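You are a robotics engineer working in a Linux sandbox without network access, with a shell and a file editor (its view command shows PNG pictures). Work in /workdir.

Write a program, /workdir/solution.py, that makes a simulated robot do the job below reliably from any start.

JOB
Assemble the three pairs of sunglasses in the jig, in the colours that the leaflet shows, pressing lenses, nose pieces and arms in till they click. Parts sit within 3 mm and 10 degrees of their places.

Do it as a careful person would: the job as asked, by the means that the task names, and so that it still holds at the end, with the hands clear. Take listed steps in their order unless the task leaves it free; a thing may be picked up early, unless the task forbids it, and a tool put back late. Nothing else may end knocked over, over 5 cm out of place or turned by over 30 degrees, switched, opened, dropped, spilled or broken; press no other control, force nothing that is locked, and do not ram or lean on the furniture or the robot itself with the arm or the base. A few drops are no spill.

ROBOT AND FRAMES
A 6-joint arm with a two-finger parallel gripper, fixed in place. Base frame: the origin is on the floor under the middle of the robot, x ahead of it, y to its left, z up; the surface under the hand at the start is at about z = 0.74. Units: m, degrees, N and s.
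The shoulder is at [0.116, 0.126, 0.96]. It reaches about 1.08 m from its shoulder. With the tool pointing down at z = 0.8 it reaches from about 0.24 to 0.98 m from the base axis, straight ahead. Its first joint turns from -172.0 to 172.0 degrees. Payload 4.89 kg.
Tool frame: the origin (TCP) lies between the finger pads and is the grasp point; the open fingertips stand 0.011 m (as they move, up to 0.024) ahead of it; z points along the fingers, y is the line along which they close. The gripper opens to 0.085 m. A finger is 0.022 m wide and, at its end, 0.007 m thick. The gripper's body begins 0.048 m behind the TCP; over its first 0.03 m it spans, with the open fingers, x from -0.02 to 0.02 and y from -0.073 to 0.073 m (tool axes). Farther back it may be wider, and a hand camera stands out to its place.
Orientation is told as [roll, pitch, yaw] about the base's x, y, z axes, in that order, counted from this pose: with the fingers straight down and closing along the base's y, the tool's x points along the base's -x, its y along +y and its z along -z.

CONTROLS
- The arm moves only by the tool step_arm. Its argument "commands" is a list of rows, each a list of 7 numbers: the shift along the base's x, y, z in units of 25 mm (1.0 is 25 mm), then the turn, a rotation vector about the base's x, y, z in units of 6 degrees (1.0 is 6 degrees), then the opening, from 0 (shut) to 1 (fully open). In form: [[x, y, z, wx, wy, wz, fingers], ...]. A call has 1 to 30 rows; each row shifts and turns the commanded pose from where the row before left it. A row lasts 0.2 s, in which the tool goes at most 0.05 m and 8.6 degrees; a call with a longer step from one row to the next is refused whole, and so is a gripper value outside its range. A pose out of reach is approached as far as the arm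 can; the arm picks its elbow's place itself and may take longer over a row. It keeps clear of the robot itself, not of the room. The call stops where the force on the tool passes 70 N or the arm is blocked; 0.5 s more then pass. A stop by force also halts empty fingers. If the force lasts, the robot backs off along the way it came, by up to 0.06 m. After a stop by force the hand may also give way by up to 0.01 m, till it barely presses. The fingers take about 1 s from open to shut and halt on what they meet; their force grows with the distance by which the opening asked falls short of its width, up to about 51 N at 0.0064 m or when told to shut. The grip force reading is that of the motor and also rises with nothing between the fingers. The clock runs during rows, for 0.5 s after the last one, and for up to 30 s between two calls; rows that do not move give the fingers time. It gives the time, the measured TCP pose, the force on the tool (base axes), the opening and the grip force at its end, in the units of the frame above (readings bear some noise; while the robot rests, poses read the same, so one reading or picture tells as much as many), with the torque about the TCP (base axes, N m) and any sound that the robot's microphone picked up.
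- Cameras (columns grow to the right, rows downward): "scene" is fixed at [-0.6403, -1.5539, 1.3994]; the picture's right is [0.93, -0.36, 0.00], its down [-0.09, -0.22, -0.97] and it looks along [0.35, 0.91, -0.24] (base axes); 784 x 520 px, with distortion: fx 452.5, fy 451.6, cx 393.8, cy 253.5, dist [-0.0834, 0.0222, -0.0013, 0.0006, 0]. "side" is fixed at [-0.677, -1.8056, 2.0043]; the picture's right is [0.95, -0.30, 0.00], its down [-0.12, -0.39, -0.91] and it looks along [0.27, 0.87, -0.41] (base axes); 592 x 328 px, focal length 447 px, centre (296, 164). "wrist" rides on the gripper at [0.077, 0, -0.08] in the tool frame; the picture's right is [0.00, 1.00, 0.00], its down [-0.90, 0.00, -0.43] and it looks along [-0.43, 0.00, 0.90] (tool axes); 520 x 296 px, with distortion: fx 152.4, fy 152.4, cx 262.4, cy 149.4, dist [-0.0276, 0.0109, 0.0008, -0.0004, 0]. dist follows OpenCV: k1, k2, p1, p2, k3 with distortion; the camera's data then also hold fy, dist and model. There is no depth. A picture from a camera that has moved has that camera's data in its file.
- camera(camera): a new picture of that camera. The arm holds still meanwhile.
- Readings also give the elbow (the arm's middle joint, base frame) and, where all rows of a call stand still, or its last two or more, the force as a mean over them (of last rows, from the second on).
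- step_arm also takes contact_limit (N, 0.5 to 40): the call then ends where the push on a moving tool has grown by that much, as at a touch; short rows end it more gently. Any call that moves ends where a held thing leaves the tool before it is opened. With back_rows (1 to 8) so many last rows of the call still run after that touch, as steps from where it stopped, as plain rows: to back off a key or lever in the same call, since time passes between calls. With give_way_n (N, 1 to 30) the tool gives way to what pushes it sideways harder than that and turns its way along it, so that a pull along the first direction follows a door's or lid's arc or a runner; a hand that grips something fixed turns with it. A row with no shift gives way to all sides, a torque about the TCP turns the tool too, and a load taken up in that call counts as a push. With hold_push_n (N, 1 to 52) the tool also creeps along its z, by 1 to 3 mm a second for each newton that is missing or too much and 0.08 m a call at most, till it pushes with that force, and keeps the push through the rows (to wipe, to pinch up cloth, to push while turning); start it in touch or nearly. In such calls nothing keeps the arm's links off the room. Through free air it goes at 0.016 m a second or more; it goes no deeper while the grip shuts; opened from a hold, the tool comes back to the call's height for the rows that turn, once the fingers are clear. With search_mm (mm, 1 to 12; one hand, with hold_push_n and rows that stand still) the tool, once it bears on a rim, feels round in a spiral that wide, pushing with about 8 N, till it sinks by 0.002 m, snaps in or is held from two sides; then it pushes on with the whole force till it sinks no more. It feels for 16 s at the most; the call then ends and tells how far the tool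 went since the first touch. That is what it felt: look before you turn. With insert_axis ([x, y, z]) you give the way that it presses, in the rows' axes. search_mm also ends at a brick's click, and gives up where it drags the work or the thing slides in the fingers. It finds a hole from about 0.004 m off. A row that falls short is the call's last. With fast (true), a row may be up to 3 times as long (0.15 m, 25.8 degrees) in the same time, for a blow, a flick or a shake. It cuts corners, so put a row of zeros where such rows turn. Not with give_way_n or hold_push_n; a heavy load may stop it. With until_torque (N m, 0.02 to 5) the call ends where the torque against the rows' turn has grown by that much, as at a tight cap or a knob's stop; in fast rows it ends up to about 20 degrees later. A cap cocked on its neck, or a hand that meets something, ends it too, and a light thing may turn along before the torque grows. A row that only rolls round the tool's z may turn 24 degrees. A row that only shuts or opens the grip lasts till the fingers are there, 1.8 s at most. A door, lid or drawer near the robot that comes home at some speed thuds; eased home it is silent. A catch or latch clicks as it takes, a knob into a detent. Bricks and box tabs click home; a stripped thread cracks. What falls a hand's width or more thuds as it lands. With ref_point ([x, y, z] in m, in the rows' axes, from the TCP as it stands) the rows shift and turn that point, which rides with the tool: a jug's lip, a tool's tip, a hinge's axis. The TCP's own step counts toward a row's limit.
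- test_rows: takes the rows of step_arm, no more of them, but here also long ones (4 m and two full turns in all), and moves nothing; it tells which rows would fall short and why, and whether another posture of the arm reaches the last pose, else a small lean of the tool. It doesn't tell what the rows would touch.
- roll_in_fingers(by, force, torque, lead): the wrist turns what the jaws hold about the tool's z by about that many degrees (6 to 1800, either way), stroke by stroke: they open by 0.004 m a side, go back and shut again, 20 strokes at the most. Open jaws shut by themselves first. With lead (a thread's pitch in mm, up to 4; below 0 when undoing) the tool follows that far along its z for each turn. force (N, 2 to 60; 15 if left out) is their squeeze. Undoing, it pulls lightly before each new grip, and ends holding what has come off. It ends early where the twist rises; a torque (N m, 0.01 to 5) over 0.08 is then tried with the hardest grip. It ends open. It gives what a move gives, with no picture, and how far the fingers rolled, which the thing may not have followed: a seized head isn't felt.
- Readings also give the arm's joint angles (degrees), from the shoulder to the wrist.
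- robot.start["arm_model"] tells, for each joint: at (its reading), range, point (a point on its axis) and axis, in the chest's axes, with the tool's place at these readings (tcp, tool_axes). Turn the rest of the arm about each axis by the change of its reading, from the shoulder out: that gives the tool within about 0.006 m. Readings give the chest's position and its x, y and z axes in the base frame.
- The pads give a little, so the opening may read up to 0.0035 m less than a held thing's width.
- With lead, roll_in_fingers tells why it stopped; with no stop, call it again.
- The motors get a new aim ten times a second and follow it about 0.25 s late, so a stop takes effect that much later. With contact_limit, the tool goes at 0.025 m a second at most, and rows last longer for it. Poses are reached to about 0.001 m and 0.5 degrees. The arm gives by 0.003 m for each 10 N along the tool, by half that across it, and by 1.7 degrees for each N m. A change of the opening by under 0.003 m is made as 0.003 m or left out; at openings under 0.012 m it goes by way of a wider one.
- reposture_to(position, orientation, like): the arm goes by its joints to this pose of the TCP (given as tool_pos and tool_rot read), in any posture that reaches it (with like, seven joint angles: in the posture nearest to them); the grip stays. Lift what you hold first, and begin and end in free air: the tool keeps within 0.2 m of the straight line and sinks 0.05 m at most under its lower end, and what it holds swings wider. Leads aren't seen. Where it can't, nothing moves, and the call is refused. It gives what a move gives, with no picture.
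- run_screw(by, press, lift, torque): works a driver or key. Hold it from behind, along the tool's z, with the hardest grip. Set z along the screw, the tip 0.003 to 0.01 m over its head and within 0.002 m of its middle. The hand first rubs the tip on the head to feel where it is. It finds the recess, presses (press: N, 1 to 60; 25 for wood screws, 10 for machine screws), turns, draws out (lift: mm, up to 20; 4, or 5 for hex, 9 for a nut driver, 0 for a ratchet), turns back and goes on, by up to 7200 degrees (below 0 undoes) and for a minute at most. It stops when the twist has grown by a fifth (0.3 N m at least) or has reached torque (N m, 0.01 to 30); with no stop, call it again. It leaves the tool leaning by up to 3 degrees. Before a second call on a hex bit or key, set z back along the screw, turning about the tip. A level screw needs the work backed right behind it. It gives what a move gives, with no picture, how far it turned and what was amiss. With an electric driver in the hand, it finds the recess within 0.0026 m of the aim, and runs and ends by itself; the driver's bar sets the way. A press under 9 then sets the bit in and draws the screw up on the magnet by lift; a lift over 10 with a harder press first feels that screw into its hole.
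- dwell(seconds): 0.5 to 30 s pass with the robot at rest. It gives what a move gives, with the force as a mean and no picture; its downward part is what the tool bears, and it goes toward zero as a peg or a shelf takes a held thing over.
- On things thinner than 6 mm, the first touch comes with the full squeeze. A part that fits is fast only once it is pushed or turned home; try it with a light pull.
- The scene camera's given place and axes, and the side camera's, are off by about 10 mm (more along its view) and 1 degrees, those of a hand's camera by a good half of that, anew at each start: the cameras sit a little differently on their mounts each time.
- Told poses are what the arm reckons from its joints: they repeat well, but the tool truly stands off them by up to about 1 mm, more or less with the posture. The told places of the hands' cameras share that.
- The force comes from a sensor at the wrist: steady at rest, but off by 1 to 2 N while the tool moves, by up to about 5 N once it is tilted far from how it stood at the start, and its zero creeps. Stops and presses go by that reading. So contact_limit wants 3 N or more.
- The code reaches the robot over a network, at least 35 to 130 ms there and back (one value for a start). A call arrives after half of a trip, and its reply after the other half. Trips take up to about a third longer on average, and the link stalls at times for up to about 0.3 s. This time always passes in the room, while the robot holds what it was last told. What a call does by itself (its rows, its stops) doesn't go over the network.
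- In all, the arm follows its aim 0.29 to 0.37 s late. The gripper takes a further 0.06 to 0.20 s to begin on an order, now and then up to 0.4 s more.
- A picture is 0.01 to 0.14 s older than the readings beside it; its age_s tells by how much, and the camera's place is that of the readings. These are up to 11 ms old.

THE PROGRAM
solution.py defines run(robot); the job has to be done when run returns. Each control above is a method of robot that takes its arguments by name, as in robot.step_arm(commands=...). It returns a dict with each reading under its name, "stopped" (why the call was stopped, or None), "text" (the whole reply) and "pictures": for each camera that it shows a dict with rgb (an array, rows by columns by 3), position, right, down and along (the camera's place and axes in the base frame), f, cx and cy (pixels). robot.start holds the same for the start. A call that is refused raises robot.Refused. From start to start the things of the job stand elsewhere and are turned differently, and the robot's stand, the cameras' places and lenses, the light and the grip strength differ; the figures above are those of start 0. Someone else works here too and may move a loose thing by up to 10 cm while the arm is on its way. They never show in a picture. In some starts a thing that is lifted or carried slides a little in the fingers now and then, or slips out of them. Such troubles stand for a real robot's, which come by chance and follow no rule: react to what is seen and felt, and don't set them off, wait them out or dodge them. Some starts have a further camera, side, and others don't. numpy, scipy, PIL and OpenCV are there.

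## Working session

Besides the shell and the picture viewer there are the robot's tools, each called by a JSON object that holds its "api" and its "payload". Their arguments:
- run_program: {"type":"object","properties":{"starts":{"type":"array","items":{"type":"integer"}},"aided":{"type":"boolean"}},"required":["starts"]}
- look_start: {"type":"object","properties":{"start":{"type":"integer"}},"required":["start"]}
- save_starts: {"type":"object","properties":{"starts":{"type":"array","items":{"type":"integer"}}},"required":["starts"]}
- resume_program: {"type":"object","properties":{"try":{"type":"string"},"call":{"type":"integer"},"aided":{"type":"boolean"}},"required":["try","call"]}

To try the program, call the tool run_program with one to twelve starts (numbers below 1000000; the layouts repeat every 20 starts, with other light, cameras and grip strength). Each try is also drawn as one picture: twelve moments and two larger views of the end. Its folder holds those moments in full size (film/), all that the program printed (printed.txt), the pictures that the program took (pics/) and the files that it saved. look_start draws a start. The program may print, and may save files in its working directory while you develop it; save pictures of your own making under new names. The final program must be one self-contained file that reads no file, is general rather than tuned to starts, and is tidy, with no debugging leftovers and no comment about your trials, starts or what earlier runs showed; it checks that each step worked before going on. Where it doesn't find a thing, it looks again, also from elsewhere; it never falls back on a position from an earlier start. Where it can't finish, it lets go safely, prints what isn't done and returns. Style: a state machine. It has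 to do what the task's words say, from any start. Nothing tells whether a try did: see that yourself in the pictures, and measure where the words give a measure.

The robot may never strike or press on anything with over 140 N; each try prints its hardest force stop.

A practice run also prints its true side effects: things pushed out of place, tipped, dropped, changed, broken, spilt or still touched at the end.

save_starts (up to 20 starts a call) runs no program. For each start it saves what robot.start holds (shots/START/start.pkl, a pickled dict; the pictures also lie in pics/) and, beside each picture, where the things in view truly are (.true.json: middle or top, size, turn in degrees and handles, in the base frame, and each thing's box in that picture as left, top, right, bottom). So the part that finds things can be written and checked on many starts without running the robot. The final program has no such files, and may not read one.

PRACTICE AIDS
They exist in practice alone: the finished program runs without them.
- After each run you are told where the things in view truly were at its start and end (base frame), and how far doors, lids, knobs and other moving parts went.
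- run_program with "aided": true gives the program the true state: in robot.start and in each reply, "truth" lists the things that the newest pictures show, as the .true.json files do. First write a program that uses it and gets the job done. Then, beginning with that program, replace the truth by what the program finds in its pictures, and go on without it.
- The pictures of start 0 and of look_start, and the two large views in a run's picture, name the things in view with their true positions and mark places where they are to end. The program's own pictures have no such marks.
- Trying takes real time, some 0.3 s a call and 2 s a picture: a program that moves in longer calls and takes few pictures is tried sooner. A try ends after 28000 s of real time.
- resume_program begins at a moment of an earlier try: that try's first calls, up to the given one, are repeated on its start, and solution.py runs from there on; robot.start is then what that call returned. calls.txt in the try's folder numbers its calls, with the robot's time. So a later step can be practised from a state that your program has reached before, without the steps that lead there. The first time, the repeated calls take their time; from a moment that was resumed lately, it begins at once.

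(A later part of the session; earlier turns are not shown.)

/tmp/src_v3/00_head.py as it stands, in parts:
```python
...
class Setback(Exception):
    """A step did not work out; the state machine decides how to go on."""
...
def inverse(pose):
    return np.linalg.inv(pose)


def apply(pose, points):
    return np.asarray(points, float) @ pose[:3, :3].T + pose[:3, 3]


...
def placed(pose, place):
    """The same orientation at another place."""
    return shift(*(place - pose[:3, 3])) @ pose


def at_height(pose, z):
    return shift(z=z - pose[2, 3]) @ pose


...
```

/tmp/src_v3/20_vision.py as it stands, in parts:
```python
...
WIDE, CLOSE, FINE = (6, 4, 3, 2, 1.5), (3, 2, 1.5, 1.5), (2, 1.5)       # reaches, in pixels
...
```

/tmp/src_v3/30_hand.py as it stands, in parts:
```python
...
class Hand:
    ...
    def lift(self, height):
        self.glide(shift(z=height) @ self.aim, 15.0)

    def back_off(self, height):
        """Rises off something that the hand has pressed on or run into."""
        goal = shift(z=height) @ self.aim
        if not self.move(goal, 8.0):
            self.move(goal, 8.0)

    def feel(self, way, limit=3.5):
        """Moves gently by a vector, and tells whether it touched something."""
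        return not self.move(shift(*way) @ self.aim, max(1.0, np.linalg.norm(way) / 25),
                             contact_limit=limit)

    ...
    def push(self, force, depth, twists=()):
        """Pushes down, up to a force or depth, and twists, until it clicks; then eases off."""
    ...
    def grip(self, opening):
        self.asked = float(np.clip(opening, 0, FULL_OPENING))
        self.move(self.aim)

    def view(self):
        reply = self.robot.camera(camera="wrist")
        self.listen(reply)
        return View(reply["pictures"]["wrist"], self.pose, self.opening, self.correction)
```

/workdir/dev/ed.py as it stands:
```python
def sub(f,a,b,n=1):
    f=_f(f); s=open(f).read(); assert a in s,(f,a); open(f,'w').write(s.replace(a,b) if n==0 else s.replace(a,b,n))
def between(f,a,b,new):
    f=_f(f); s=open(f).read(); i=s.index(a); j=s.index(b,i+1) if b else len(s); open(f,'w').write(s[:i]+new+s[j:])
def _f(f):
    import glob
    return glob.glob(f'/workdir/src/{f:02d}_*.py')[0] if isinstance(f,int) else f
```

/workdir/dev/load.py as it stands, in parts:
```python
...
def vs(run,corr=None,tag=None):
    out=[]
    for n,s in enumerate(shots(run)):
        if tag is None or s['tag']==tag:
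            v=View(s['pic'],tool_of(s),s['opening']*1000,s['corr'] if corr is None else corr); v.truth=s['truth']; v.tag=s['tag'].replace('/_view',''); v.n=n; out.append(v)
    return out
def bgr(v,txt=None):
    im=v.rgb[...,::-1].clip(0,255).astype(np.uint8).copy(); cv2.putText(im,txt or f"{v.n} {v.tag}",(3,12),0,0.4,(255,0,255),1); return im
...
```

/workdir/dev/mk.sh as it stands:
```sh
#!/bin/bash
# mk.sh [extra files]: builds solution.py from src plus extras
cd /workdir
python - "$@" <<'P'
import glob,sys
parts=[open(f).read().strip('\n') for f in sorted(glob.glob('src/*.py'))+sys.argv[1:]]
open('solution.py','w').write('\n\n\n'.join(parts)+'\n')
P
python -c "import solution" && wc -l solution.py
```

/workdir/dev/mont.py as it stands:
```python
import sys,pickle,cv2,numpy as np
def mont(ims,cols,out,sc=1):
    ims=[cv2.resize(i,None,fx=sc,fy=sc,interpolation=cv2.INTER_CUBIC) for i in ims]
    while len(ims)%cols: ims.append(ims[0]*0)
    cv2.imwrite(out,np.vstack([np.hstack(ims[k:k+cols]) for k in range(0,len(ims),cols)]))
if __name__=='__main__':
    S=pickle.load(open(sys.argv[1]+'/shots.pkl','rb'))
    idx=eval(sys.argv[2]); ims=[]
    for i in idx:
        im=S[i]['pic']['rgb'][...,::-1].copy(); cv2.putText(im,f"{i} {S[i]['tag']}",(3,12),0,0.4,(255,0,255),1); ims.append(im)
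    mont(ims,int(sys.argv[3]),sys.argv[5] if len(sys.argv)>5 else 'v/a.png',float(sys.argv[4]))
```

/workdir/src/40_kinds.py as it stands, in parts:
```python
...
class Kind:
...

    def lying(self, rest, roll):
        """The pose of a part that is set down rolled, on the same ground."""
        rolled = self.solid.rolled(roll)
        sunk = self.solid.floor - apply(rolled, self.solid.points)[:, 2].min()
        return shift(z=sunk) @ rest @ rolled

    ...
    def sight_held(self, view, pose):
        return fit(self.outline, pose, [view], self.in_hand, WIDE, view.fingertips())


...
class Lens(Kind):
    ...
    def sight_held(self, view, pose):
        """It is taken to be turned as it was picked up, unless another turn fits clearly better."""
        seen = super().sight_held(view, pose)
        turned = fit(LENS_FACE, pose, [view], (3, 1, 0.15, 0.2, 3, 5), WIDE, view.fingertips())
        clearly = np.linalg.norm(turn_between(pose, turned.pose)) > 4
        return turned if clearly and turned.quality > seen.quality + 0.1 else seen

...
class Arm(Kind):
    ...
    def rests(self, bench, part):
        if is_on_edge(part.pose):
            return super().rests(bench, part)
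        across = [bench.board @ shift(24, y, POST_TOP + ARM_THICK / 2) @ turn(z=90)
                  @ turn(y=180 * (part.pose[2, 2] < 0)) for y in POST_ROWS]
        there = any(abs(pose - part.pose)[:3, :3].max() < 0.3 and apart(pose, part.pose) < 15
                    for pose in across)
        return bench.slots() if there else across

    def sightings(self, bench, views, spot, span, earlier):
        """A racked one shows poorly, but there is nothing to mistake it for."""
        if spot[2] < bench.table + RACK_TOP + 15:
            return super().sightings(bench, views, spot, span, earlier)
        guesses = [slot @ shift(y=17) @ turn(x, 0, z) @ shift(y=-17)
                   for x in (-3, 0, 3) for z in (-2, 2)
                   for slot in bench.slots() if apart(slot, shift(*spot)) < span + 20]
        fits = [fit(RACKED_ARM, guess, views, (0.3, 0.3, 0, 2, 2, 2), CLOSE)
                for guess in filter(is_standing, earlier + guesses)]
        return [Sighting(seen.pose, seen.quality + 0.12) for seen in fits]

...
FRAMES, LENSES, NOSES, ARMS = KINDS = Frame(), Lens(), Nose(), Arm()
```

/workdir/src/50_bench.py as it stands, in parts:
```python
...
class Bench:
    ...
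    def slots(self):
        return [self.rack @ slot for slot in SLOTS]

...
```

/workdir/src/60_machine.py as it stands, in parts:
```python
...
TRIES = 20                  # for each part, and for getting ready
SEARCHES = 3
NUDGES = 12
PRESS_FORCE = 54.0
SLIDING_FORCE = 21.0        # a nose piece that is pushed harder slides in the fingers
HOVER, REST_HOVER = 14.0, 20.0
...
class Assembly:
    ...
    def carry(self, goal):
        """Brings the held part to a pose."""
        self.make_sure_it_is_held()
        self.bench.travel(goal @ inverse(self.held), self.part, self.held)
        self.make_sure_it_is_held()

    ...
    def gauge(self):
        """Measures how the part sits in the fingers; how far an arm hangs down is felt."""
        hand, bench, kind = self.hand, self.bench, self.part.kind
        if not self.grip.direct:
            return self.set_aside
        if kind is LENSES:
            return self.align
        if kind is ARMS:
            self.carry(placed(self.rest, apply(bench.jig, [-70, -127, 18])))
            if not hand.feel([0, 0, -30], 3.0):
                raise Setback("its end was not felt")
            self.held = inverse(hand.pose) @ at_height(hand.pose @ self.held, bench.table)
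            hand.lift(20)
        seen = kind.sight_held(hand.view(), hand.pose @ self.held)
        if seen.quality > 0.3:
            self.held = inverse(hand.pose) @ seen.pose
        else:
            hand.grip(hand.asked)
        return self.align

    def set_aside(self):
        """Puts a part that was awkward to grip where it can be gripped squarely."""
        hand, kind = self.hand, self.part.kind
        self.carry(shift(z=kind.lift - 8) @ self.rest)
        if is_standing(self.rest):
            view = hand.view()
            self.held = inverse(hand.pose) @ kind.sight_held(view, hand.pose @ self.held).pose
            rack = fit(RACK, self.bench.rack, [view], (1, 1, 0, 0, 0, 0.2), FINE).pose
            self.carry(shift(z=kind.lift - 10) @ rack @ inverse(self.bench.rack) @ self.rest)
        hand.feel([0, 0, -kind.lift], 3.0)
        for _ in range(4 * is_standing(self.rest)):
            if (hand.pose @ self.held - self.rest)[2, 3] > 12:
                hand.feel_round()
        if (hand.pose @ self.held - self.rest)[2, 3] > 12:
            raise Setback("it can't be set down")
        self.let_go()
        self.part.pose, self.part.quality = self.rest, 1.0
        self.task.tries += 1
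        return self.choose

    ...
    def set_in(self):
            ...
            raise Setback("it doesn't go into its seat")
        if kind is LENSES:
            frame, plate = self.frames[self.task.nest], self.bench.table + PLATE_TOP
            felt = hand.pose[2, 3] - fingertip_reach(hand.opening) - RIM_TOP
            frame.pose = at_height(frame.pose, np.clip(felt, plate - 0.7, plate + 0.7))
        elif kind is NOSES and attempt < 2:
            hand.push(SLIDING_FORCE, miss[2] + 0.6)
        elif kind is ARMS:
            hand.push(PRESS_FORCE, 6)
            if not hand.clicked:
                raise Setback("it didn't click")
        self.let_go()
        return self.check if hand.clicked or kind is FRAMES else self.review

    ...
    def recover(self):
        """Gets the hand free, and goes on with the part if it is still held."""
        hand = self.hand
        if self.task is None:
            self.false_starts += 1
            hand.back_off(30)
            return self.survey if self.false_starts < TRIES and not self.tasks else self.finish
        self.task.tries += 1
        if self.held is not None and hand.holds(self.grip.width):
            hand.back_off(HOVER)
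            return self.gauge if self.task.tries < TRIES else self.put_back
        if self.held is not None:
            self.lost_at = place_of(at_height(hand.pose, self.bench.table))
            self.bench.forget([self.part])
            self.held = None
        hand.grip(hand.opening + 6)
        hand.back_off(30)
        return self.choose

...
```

```bash
cd /workdir && export OMP_NUM_THREADS=1 OPENBLAS_NUM_THREADS=1 PYTHONPATH=$PYTHONPATH:dev:. && cat > dev/t.py <<'E'
from ed import *
sub(40,"(0.3, 0.3, 0, 2, 2, 2), CLOSE","(0.3, 0.3, 0, 2, 2, 0.1), CLOSE")
sub(40,'''    def lying(self, rest, roll):''','''    def former_rest(self, bench, pose):
        """Where a part that was taken from a pose can be put back."""
        return pose

    def lying(self, rest, roll):''')
sub(40,'''        return bench.slots() if there else across
''','''        return bench.slots() if there else across

    def former_rest(self, bench, pose):
        return min(bench.slots(), key=lambda slot: abs(slot - pose).sum())
''')
sub(60,'''            hand.back_off(HOVER)
''','''            hand.back_off(HOVER)
            if self.grip.direct and self.task.tries >= self.task.last_held + TRIES_PER_GRIP:
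                self.grip.direct = False
                self.rest = self.part.kind.former_rest(self.bench, self.part.pose)
''')
sub(60,"SEARCHES = 3\n","TRIES_PER_GRIP = 2          # after that, the part is set down and gripped anew\nSEARCHES = 3\n")
E
python dev/t.py; cat > dev/x5.py <<'E'
RESUME = ('053_start129', 837)
E
dev/mk.sh dev/dbg.py dev/x5.py; n=$(grep -n "slipped out" runs/053_start133/log.txt | head -1 | cut -d: -f1); sed -n "$((n)),$((n+75))p" runs/053_start133/log.txt | grep -v "choose\|cpu" | cut -c1-150
```

```text
2235 solution.py
   SETBACK it slipped out of the fingers
[1012s c626] recover nose piece of pair 3
   !! heard: thud [ 746.5 -119.6  797.8] y-0.2 t0.4 [ 0.6  0.7 -0.1] 13.700000000000001
[1015s c628] search nose piece of pair 3
   look #141 nose piece [ 746.8 -119.8  741.1] 130 
       [4.4 4.5 4.4] q0.82 [ 741.2 -120.   755.1] y-84.9 t10.5 
   look #144 nose piece [ 733.5 -121.1  758.4] 24 
       [4.1 4.  3.8] q0.84 [ 740.6 -118.4  756.5] y-85.1 t17.6 
[1041s c643] locate nose piece of pair 3
   look #147 nose piece [ 733.  -120.2  759.8] 24 
       [3.2 3.3 3.3] q0.92 [ 740.5 -118.3  756.4] y-84.3 t17.5 
[1059s c652] plan nose piece of pair 3
[1059s c652] put_off nose piece of pair 3
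[1059s c652] locate nose piece of pair 2
   look #150 nose piece [ 733.  -120.2  759.6] 24 
       [3.2 3.3 3.3] q0.91 [ 740.6 -118.5  756.3] y-85.2 t17.5 
[1080s c661] plan nose piece of pair 2
[1080s c661] put_off nose piece of pair 2
[1080s c661] locate nose piece of pair 1
   look #153 nose piece [ 733.  -120.3  759.5] 24 
       [3.2 3.3 3.3] q0.91 [ 740.6 -118.5  756.5] y-85.3 t17.4 
[1100s c670] plan nose piece of pair 1
[1100s c670] put_off nose piece of pair 1
[1100s c670] locate nose piece of pair 3
   look #156 nose piece [ 733.  -120.3  759.7] 24 
       [3.2 3.3 3.3] q0.92 [ 740.4 -118.4  756.4] y-85.1 t17.4 
[1120s c679] plan nose piece of pair 3
[1120s c679] rake nose piece of pair 3
   grip 0.0 -> 0.0 40.8N [ 747.3 -149.   805.9] y-59.8 t19.7 [ 0.6 -1.3 -0.5]
   feel True [ 733.1 -124.4  789.8] y-134.7 t0.2 [0.6 0.5 0.4] miss [-17.9  -4.5   9.6]
[1145s c685] locate nose piece of pair 2
   look #159 nose piece [ 704.8 -120.2  759.7] 24 
       [4.4 4.4 4.3] q0.83 [ 734.6 -119.2  758.1] y-90.3 t18.1 
[1162s c695] plan nose piece of pair 2
   grip [ 0.  2. 27.] y90.0 t0.0 12.4 23.4 14.1 False False take [ 728.2 -119.8  784.4] y0.1 t18.1
[1162s c695] pick nose piece of pair 2
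   fit pick nose #160 q0.75 [ 734.8 -119.2  758.1] y-90.5 t18.1 d[0.1 0.  0. ] r[ 0.  -0.  -0.2] 
   feel False [ 728.1 -119.4  783.1] y-0.0 t17.8 [-0.4  1.5  0.5] miss [71.1  0.2  4. ]
   grip 0.0 -> 12.5 50.6N [ 728.  -119.4  783.2] y-0.5 t17.8 [-0.8  1.   0.2]
[1182s c702] gauge nose piece of pair 2
[1182s c702] set_aside nose piece of pair 2
   feel True [682.8 100.7 767.5] y-0.4 t0.5 [ 0.8  0.2 -0.3] miss [ 17.2 219.7 -14.8]
[1192s c707] locate nose piece of pair 2
   look #163 nose piece [675.  100.9 745.6] 24 
       [3.5 3.5 3.3] q0.82 [681.3 100.5 741. ] y-90.0 t0.2 
[1203s c716] plan nose piece of pair 2
   grip [-0. -4. 27.] y90.0 t0.0 12.4 23.4 11.1 True False take [677.3 100.6 768. ] y0.0 t0.2
[1203s c716] pick nose piece of pair 2
   fit pick nose #164 q0.78 [681.6 100.4 741. ] y-90.3 t0.2 d[ 0.3 -0.2  0. ] r[ 0.  -0.  -0.3] 
   feel False [676.8 100.3 768.5] y-0.3 t0.1 [0.8 0.7 0.6] miss [ 12.5 219.4 -11.7]
   grip 0.0 -> 12.5 50.7N [676.8 100.3 768.6] y-0.2 t0.1 [0.3 0.6 0.8]
[1224s c723] gauge nose piece of pair 2
   fit sight_held nose #165 q0.73 [681.4 100.2 768.9] y-90.4 t0.2 d[-0.5 -0.  -0. ] r[ 0.   0.1 -0. ] 
[1224s c724] align nose piece of pair 2
   fit align frame #166 q0.86 [ 655.3 -119.6  751.8] y-89.4 t0.0 d[-0.6 -0.4  0. ] r[0.  0.  0.4] 
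[1229s c728] set_in nose piece of pair 2
   feel True [ 661.  -119.6  784.8] y0.8 t0.1 [0.8 0.5 0.8] miss [ 0.1 -0.1  0.9]
   push (5, 12) None [ 660.6 -119.5  784.8] y0.8 t0.1 peak [-0.2  0.9  7.4] miss [-0.3  0.   0.9] 
   push (21.0, np.float64(1.536267155268979)) None [ 660.6 -119.8  784.3] y0.8 t0.1 peak [-0.5  1.9 24.3] miss [-0.3 -0.3  0.4] 
[1247s c744] review nose piece of pair 2
   lies #169 [-0.2 -0.1] -1.1 
[1257s c753] press nose piece of pair 2
   grip 0.0 -> 0.0 37.7N [ 679.4 -148.5  804.6] y-60.3 t19.9 [ 0.7 -1.3 -0.5]
   feel True [ 665.2 -119.   790.3] y0.5 t0.2 [0.7 1.  1. ] miss [-0.1  0.4 10.1]
```

{"api": "resume_program", "payload": {"try": "053_start129", "call": 837}}

```text
start 129: the program ran to its end; ended at 2753 s after 879 calls; force stops 0; side effects: none; picture: runs/054_start129/film.png
truly, at the start (base frame, m): black frame middle [0.583, -0.102, 0.747], turned -106.0 degrees; red frame middle [0.757, 0.082, 0.747], turned -71.0 degrees; white frame middle [0.704, 0.303, 0.747], turned -169.0 degrees; green lens middle [0.666, -0.315, 0.763], turned -100.0 degrees; green lens middle [0.75, -0.388, 0.763], turned -90.0 degrees; brown lens middle [0.671, -0.392, 0.763], turned -84.0 degrees; brown lens middle [0.835, -0.323, 0.763], turned -90.0 degrees; blue lens middle [0.75, -0.323, 0.763], turned -90.0 degrees; blue lens middle [0.835, -0.388, 0.763], turned -90.0 degrees; nose piece middle [0.662, 0.015, 0.745], turned 64.0 degrees; nose piece middle [0.621, 0.155, 0.745], turned 158.0 degrees; nose piece middle [0.79, 0.241, 0.745], turned -77.0 degrees; black arm middle [0.81, -0.511, 0.814], turned 0.0 degrees; black arm middle [0.69, -0.511, 0.814], turned 0.0 degrees; red arm middle [0.65, -0.511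, 0.814], turned 0.0 degrees; red arm middle [0.77, -0.511, 0.814], turned 0.0 degrees
truly, at the end (base frame, m): black frame middle [0.84, -0.12, 0.757], turned -90.0 degrees; red frame middle [0.755, -0.121, 0.757], turned -90.0 degrees; white frame middle [0.67, -0.12, 0.757], turned -90.0 degrees; green lens middle [0.839, -0.086, 0.754], turned -89.0 degrees; green lens middle [0.84, -0.154, 0.754], turned -89.0 degrees; brown lens middle [0.755, -0.087, 0.754], turned -88.0 degrees; brown lens middle [0.754, -0.155, 0.754], turned -89.0 degrees; blue lens middle [0.671, -0.086, 0.754], turned -89.0 degrees; blue lens middle [0.67, -0.154, 0.754], turned -91.0 degrees; nose piece middle [0.843, -0.12, 0.76], turned -89.0 degrees; nose piece middle [0.758, -0.121, 0.76], turned -90.0 degrees; nose piece middle [0.673, -0.12, 0.76], turned -91.0 degrees; black arm middle [0.84, -0.187, 0.823], turned -89.0 degrees; black arm middle [0.839, -0.053, 0.823], turned -90.0 degrees; red arm middle [0.755, -0.054, 0.823], turned -90.0 degrees; red arm middle [0.754, -0.188, 0.823], turned -91.0 degrees
1322s set_in red arm of pair 2: it didn't click
1346s locate red arm of pair 2: it is no longer where it was
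red arm of pair 2: it is not to be found
1958s locate red arm of pair 2: it is no longer where it was
red arm of pair 2: it is not to be found
All three pairs are assembled.
```

```bash
cd /workdir && export OMP_NUM_THREADS=1 OPENBLAS_NUM_THREADS=1 PYTHONPATH=$PYTHONPATH:dev:. && sed -n 10,40p runs/054_start129/log.txt | cut -c1-150; grep -n -B12 -A22 "\] plan red" runs/054_start129/log.txt | cut -c1-150; cat > dev/t2.py <<'E'
from load import *
V=vs('054_start129')
cv2.imwrite('v/a.png',np.vstack([np.hstack([cv2.resize(bgr(V[n])[40:260,130:390],(600,508),interpolation=cv2.INTER_CUBIC) for n in ns]) for ns in ((2,3),(4,5))]))
E
python dev/t2.py
```

```text
   push (5, 12) None [ 760.8 -186.9  868.5] y-0.4 t0.2 peak [-1.   0.5  6.3] miss [0.2 0.6 1.1] 
   push (54.0, 6) None [ 760.2 -186.9  850.4] y-0.4 t0.2 peak [ 0.  -0.6 46.2] miss [ -0.4   0.6 -17. ] 
   SETBACK it didn't click
[1322s c879] recover red arm of pair 2
[1323s c880] gauge red arm of pair 2
[1323s c880] set_aside red arm of pair 2
   fit sight_held arm #2 q0.73 [ 769.6 -499.9  787.7] y-0.5 t0.4 d[ 0.7 -0.   0. ] r[-0.  -0.3 -0. ] 
   fit sight_held arm #2 q0.99 [ 769.6 -495.3  787.9] y-0.5 t3.1 d[0.  4.6 0.2] r[ 2.9 -0.   0. ] 
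   feel True [ 769.9 -500.5  866.5] y89.9 t2.5 [-0.2 -0.2 -0.1] miss [   8.  -312.6   -0.9]
[1337s c888] choose red arm of pair 2
[1337s c888] locate red arm of pair 2
   look #4 arm [ 768.8 -509.6  813.5] 24
   SETBACK it is no longer where it was
[1346s c893] recover red arm of pair 2
[1349s c895] choose red arm of pair 2
[1349s c895] search red arm of pair 2
   look #6 arm [ 768.8 -509.6  813.5] 130
   look #8 arm [ 748.8 -501.2  850.2] 130
   look #10 arm [ 748.8 -501.2  850.2] 130
   look #12 arm [ 748.8 -501.2  850.2] 130
   look #13 arm [ 773.2 -439.2  740.2] 130
   look #14 arm [ 772.3 -619.2  740.2] 130
   look #15 arm [ 603.2 -438.4  740.2] 130
   look #16 arm [ 943.2 -440.1  740.2] 130
   look #17 arm [ 602.3 -618.4  740.2] 130
   look #18 arm [ 942.3 -620.1  740.2] 130
   look #19 arm [ 774.1 -259.2  740.2] 130
   look #20 arm [ 604.1 -258.4  740.2] 130
   look #21 arm [1063.2 -440.7  740.2] 130
   look #22 arm [ 944.1 -260.1  740.2] 130
   look #23 arm [1062.3 -620.7  740.2] 130
187-   look #233 arm [1067.8  459.3  740.2] 130
188-   cpu 204
189-[2552s c1589] choose red arm of pair 2
190-[2552s c1589] search red arm of pair 2
191-   look #235 arm [ 768.6 -496.2  813.8] 130 
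192-      red [7.7 3.2 2.6] q0.89 [ 770.1 -500.5  745.2] y143.7 t87.7 
193-   look #237 arm [ 767.3 -512.6  812.9] 24 
194-      red [6.1 3.2 2.6] q0.92 [ 769.9 -500.4  745.2] y144.0 t87.7 
195-[2574s c1600] choose red arm of pair 2
196-[2574s c1600] locate red arm of pair 2
197-   look #239 arm [ 767.1 -512.5  812.9] 24 
198-      red [6.9 3.6 2.9] q0.76 [ 769.7 -500.7  745.2] y143.2 t87.9 
199:[2580s c1605] plan red arm of pair 2
200-   grip [  2. 119.   0.] y116.6 t90.0 4.0 17 0.0 True False take [ 765.2 -508.7  863.9] y89.4 t3.6
201-[2580s c1605] pick red arm of pair 2
202-   feel False [ 767.4 -509.3  863.5] y89.6 t3.7 [-0.7  0.4  0.8] miss [   6.2 -320.9   84.5]
203-   grip 0.0 -> 3.9 47.0N [ 767.1 -509.3  863.5] y89.7 t3.6 [-1.9  0.3  1.1]
204-[2599s c1612] gauge red arm of pair 2
205-   feel True [ 681.4 -245.5  857.7] y-0.5 t0.4 [-0.7  0.4  1.2] miss [-77.6 -58.  -16.1]
206-   fit sight_held arm #240 q0.96 [ 684.7 -245.1  760.3] y-90.7 t0.3 d[0.  0.3 0. ] r[ 0.1 -0.   0. ] 
207-   fit sight_held arm #240 q0.98 [ 685.1 -245.1  760.3] y-90.7 t0.5 d[ 0.4 -0.   0. ] r[-0.  -0.2 -0. ] 
208-[2609s c1617] align red arm of pair 2
209-   fit align frame #241 q0.59 [ 754.6 -120.4  750.9] y-91.0 t0.0 d[-0.3 -1.3  0. ] r[ 0.   0.  -0.7] 
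210-[2612s c1620] set_in red arm of pair 2
211-   feel True [ 759.3 -187.2  874.1] y-0.6 t0.1 [-0.3  0.8  1.2] miss [0.7 0.2 1.4]
212-   push (5, 12) None [ 759.3 -187.3  874. ] y-0.6 t0.1 peak [-1.2  0.8  6.7] miss [0.9 0.3 1.3] 
213-   !! heard: snap [ 759.5 -187.5  872.9] y-0.6 t0.1 [-1.2  0.5  6.8] 3.9
214-   push (54.0, 6) None [ 759.4 -187.5  873.2] y-0.6 t0.0 peak [-1.2  0.5  6.8] miss [0.8 0.1 0.5] 
215-[2626s c1632] check red arm of pair 2
216-[2626s c1632] choose red arm of pair 2
217-[2626s c1632] locate black arm of pair 3
218-   look #243 arm [ 809.3 -510.8  813.2] 24 
219-      black [2.7 3.3 2.4] q0.73 [ 808.8 -501.   745.2] y-172.8 t89.8 
220-[2634s c1638] plan black arm of pair 3
221-   grip [ -0.9 118.7   0. ] y116.6 t90.0 4.0 17 3.0 True False take [ 809.2 -503.6  863.9] y89.5 t10.3
```

View /workdir/v/a.png

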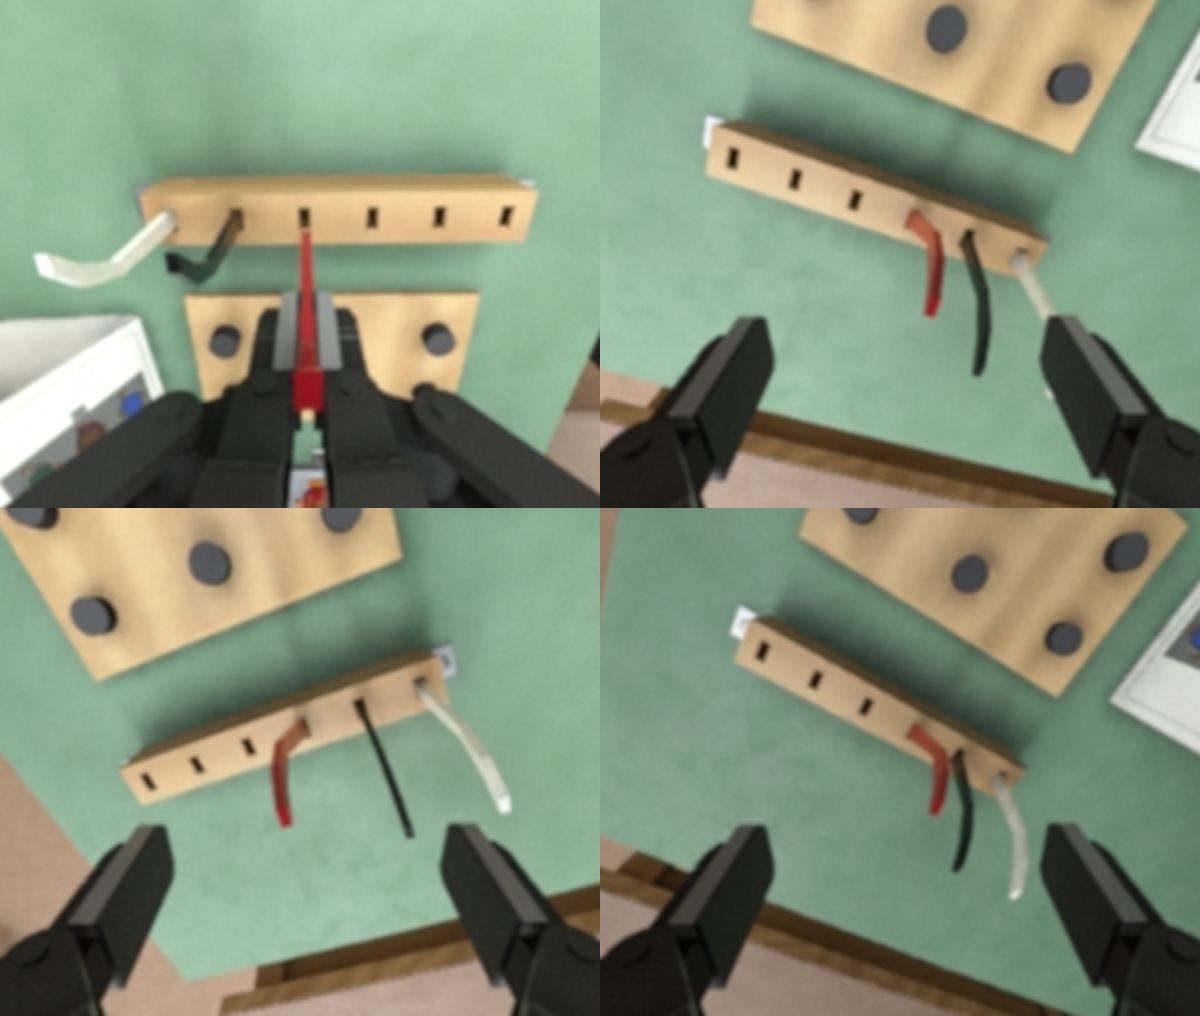

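```bash
cd /workdir && export OMP_NUM_THREADS=1 OPENBLAS_NUM_THREADS=1 PYTHONPATH=$PYTHONPATH:dev:. && grep -h -B1 "push (54.0, 6)" runs/0[345]*/log.txt | grep "heard: snap" | sed -E 's/.*\[[ ]*[-0-9.]+ +[-0-9.]+ +([-0-9.]+) *\] [0-9.]+$/\1/' | sort -n | awk '{a[NR]=$1}END{print NR,a[1],a[int(NR/2)],a[int(NR*.98)],a[NR-2],a[NR-1],a[NR]}'; cat > dev/t.py <<'E'
from ed import *
sub(60,'''            if self.grip.direct and self.task.tries >= self.task.last_held + TRIES_PER_GRIP:
                self.grip.direct = False
                self.rest = self.part.kind.former_rest(self.bench, self.part.pose)
''','')
between(60,"        if kind is LENSES:\n            return self.align","    def set_aside",'''        if kind is ARMS:
            self.carry(placed(self.rest, apply(bench.jig, [-70, -127, 18])))
            if not hand.feel([0, 0, -50], 3.0):
                raise Setback("its end was not felt")
            self.held = inverse(hand.pose) @ at_height(hand.pose @ self.held, bench.table)
            hand.lift(20)
        if kind is not LENSES:
            seen = kind.sight_held(hand.view(), hand.pose @ self.held)
            if seen.quality > 0.3:
                self.held = inverse(hand.pose) @ seen.pose
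            else:
                hand.grip(hand.asked)
        if self.task.tries < self.task.last_held + TRIES_PER_GRIP:
            return self.align
        self.rest = kind.former_rest(bench, self.part.pose)
        return self.set_aside

''')
sub(60,"hand.push(PRESS_FORCE, 6)","hand.push(min(PRESS_FORCE, SLIDING_FORCE + 4 * self.task.tries), 6)")
sub(60,"# a nose piece that is pushed harder slides in the fingers","# a part that is pushed harder may slide in the fingers")
E
python dev/t.py; dev/mk.sh dev/dbg.py dev/x5.py
```

```text
260 4.9 11.8 19.2 27.8 28.3 32.3
2234 solution.py
```

{"api": "resume_program", "payload": {"try": "053_start129", "call": 837}}

```text
start 129: the program ran to its end; ended at 1543 s after 158 calls; force stops 0; side effects: none; picture: runs/055_start129/film.png
truly, at the start (base frame, m): black frame middle [0.583, -0.102, 0.747], turned -106.0 degrees; red frame middle [0.757, 0.082, 0.747], turned -71.0 degrees; white frame middle [0.704, 0.303, 0.747], turned -169.0 degrees; green lens middle [0.666, -0.315, 0.763], turned -100.0 degrees; green lens middle [0.75, -0.388, 0.763], turned -90.0 degrees; brown lens middle [0.671, -0.392, 0.763], turned -84.0 degrees; brown lens middle [0.835, -0.323, 0.763], turned -90.0 degrees; blue lens middle [0.75, -0.323, 0.763], turned -90.0 degrees; blue lens middle [0.835, -0.388, 0.763], turned -90.0 degrees; nose piece middle [0.662, 0.015, 0.745], turned 64.0 degrees; nose piece middle [0.621, 0.155, 0.745], turned 158.0 degrees; nose piece middle [0.79, 0.241, 0.745], turned -77.0 degrees; black arm middle [0.81, -0.511, 0.814], turned 0.0 degrees; black arm middle [0.69, -0.511, 0.814], turned 0.0 degrees; red arm middle [0.65, -0.511, 0.814], turned 0.0 degrees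; red arm middle [0.77, -0.511, 0.814], turned 0.0 degrees
truly, at the end (base frame, m): black frame middle [0.839, -0.12, 0.757], turned -90.0 degrees; red frame middle [0.755, -0.121, 0.757], turned -91.0 degrees; white frame middle [0.67, -0.121, 0.757], turned -91.0 degrees; green lens middle [0.839, -0.086, 0.754], turned -90.0 degrees; green lens middle [0.839, -0.154, 0.754], turned -89.0 degrees; brown lens middle [0.756, -0.087, 0.754], turned -88.0 degrees; brown lens middle [0.755, -0.155, 0.754], turned -89.0 degrees; blue lens middle [0.671, -0.087, 0.754], turned -89.0 degrees; blue lens middle [0.67, -0.155, 0.754], turned -91.0 degrees; nose piece middle [0.842, -0.12, 0.76], turned -90.0 degrees; nose piece middle [0.758, -0.121, 0.76], turned -90.0 degrees; nose piece middle [0.673, -0.121, 0.76], turned -91.0 degrees; black arm middle [0.839, -0.187, 0.823], turned -90.0 degrees; black arm middle [0.839, -0.053, 0.823], turned -90.0 degrees; red arm middle [0.756, -0.054, 0.823], turned -90.0 degrees; red arm middle [0.755, -0.187, 0.823], turned -91.0 degrees
1306s set_in red arm of pair 2: it didn't click
All three pairs are assembled.
```

```bash
cd /workdir && export OMP_NUM_THREADS=1 OPENBLAS_NUM_THREADS=1 PYTHONPATH=$PYTHONPATH:dev:. && python - <<'E'
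from ed import *
sub(60,"SLIDING_FORCE + 4 * self.task.tries","30 + 4 * self.task.tries")
sub(60,"# a part that is pushed harder may slide in the fingers","# a nose piece that is pushed harder slides in the fingers")
E
dev/mk.sh dev/dbg.py; rm -rf /tmp/src_v3; cp -r src /tmp/src_v3; cat dev/ends.py; python dev/ends.py '053*'
```

```text
2231 solution.py
import sys,glob,cv2,numpy as np
ims=[]
for g in sys.argv[1:]:
  for r in sorted(glob.glob('runs/'+g)):
    p=sorted(glob.glob(r+'/pics/*_wrist.png'),key=lambda s:int(s.split('/')[-1].split('_')[0]))
    import os
    k=-3 if os.path.exists(r+'/log.txt') else -2
    row=[cv2.imread(f)[20:270,130:390] for f in p[k:][:2]]
    im=cv2.resize(np.hstack(row),None,fx=1.25,fy=1.25,interpolation=cv2.INTER_CUBIC); cv2.putText(im,r[5:],(3,14),0,0.5,(0,255,255),1); ims.append(im)
while len(ims)%2: ims.append(ims[0]*0)
cv2.imwrite('v/a.png',np.vstack([np.hstack(ims[i:i+2]) for i in range(0,len(ims),2)]))
```

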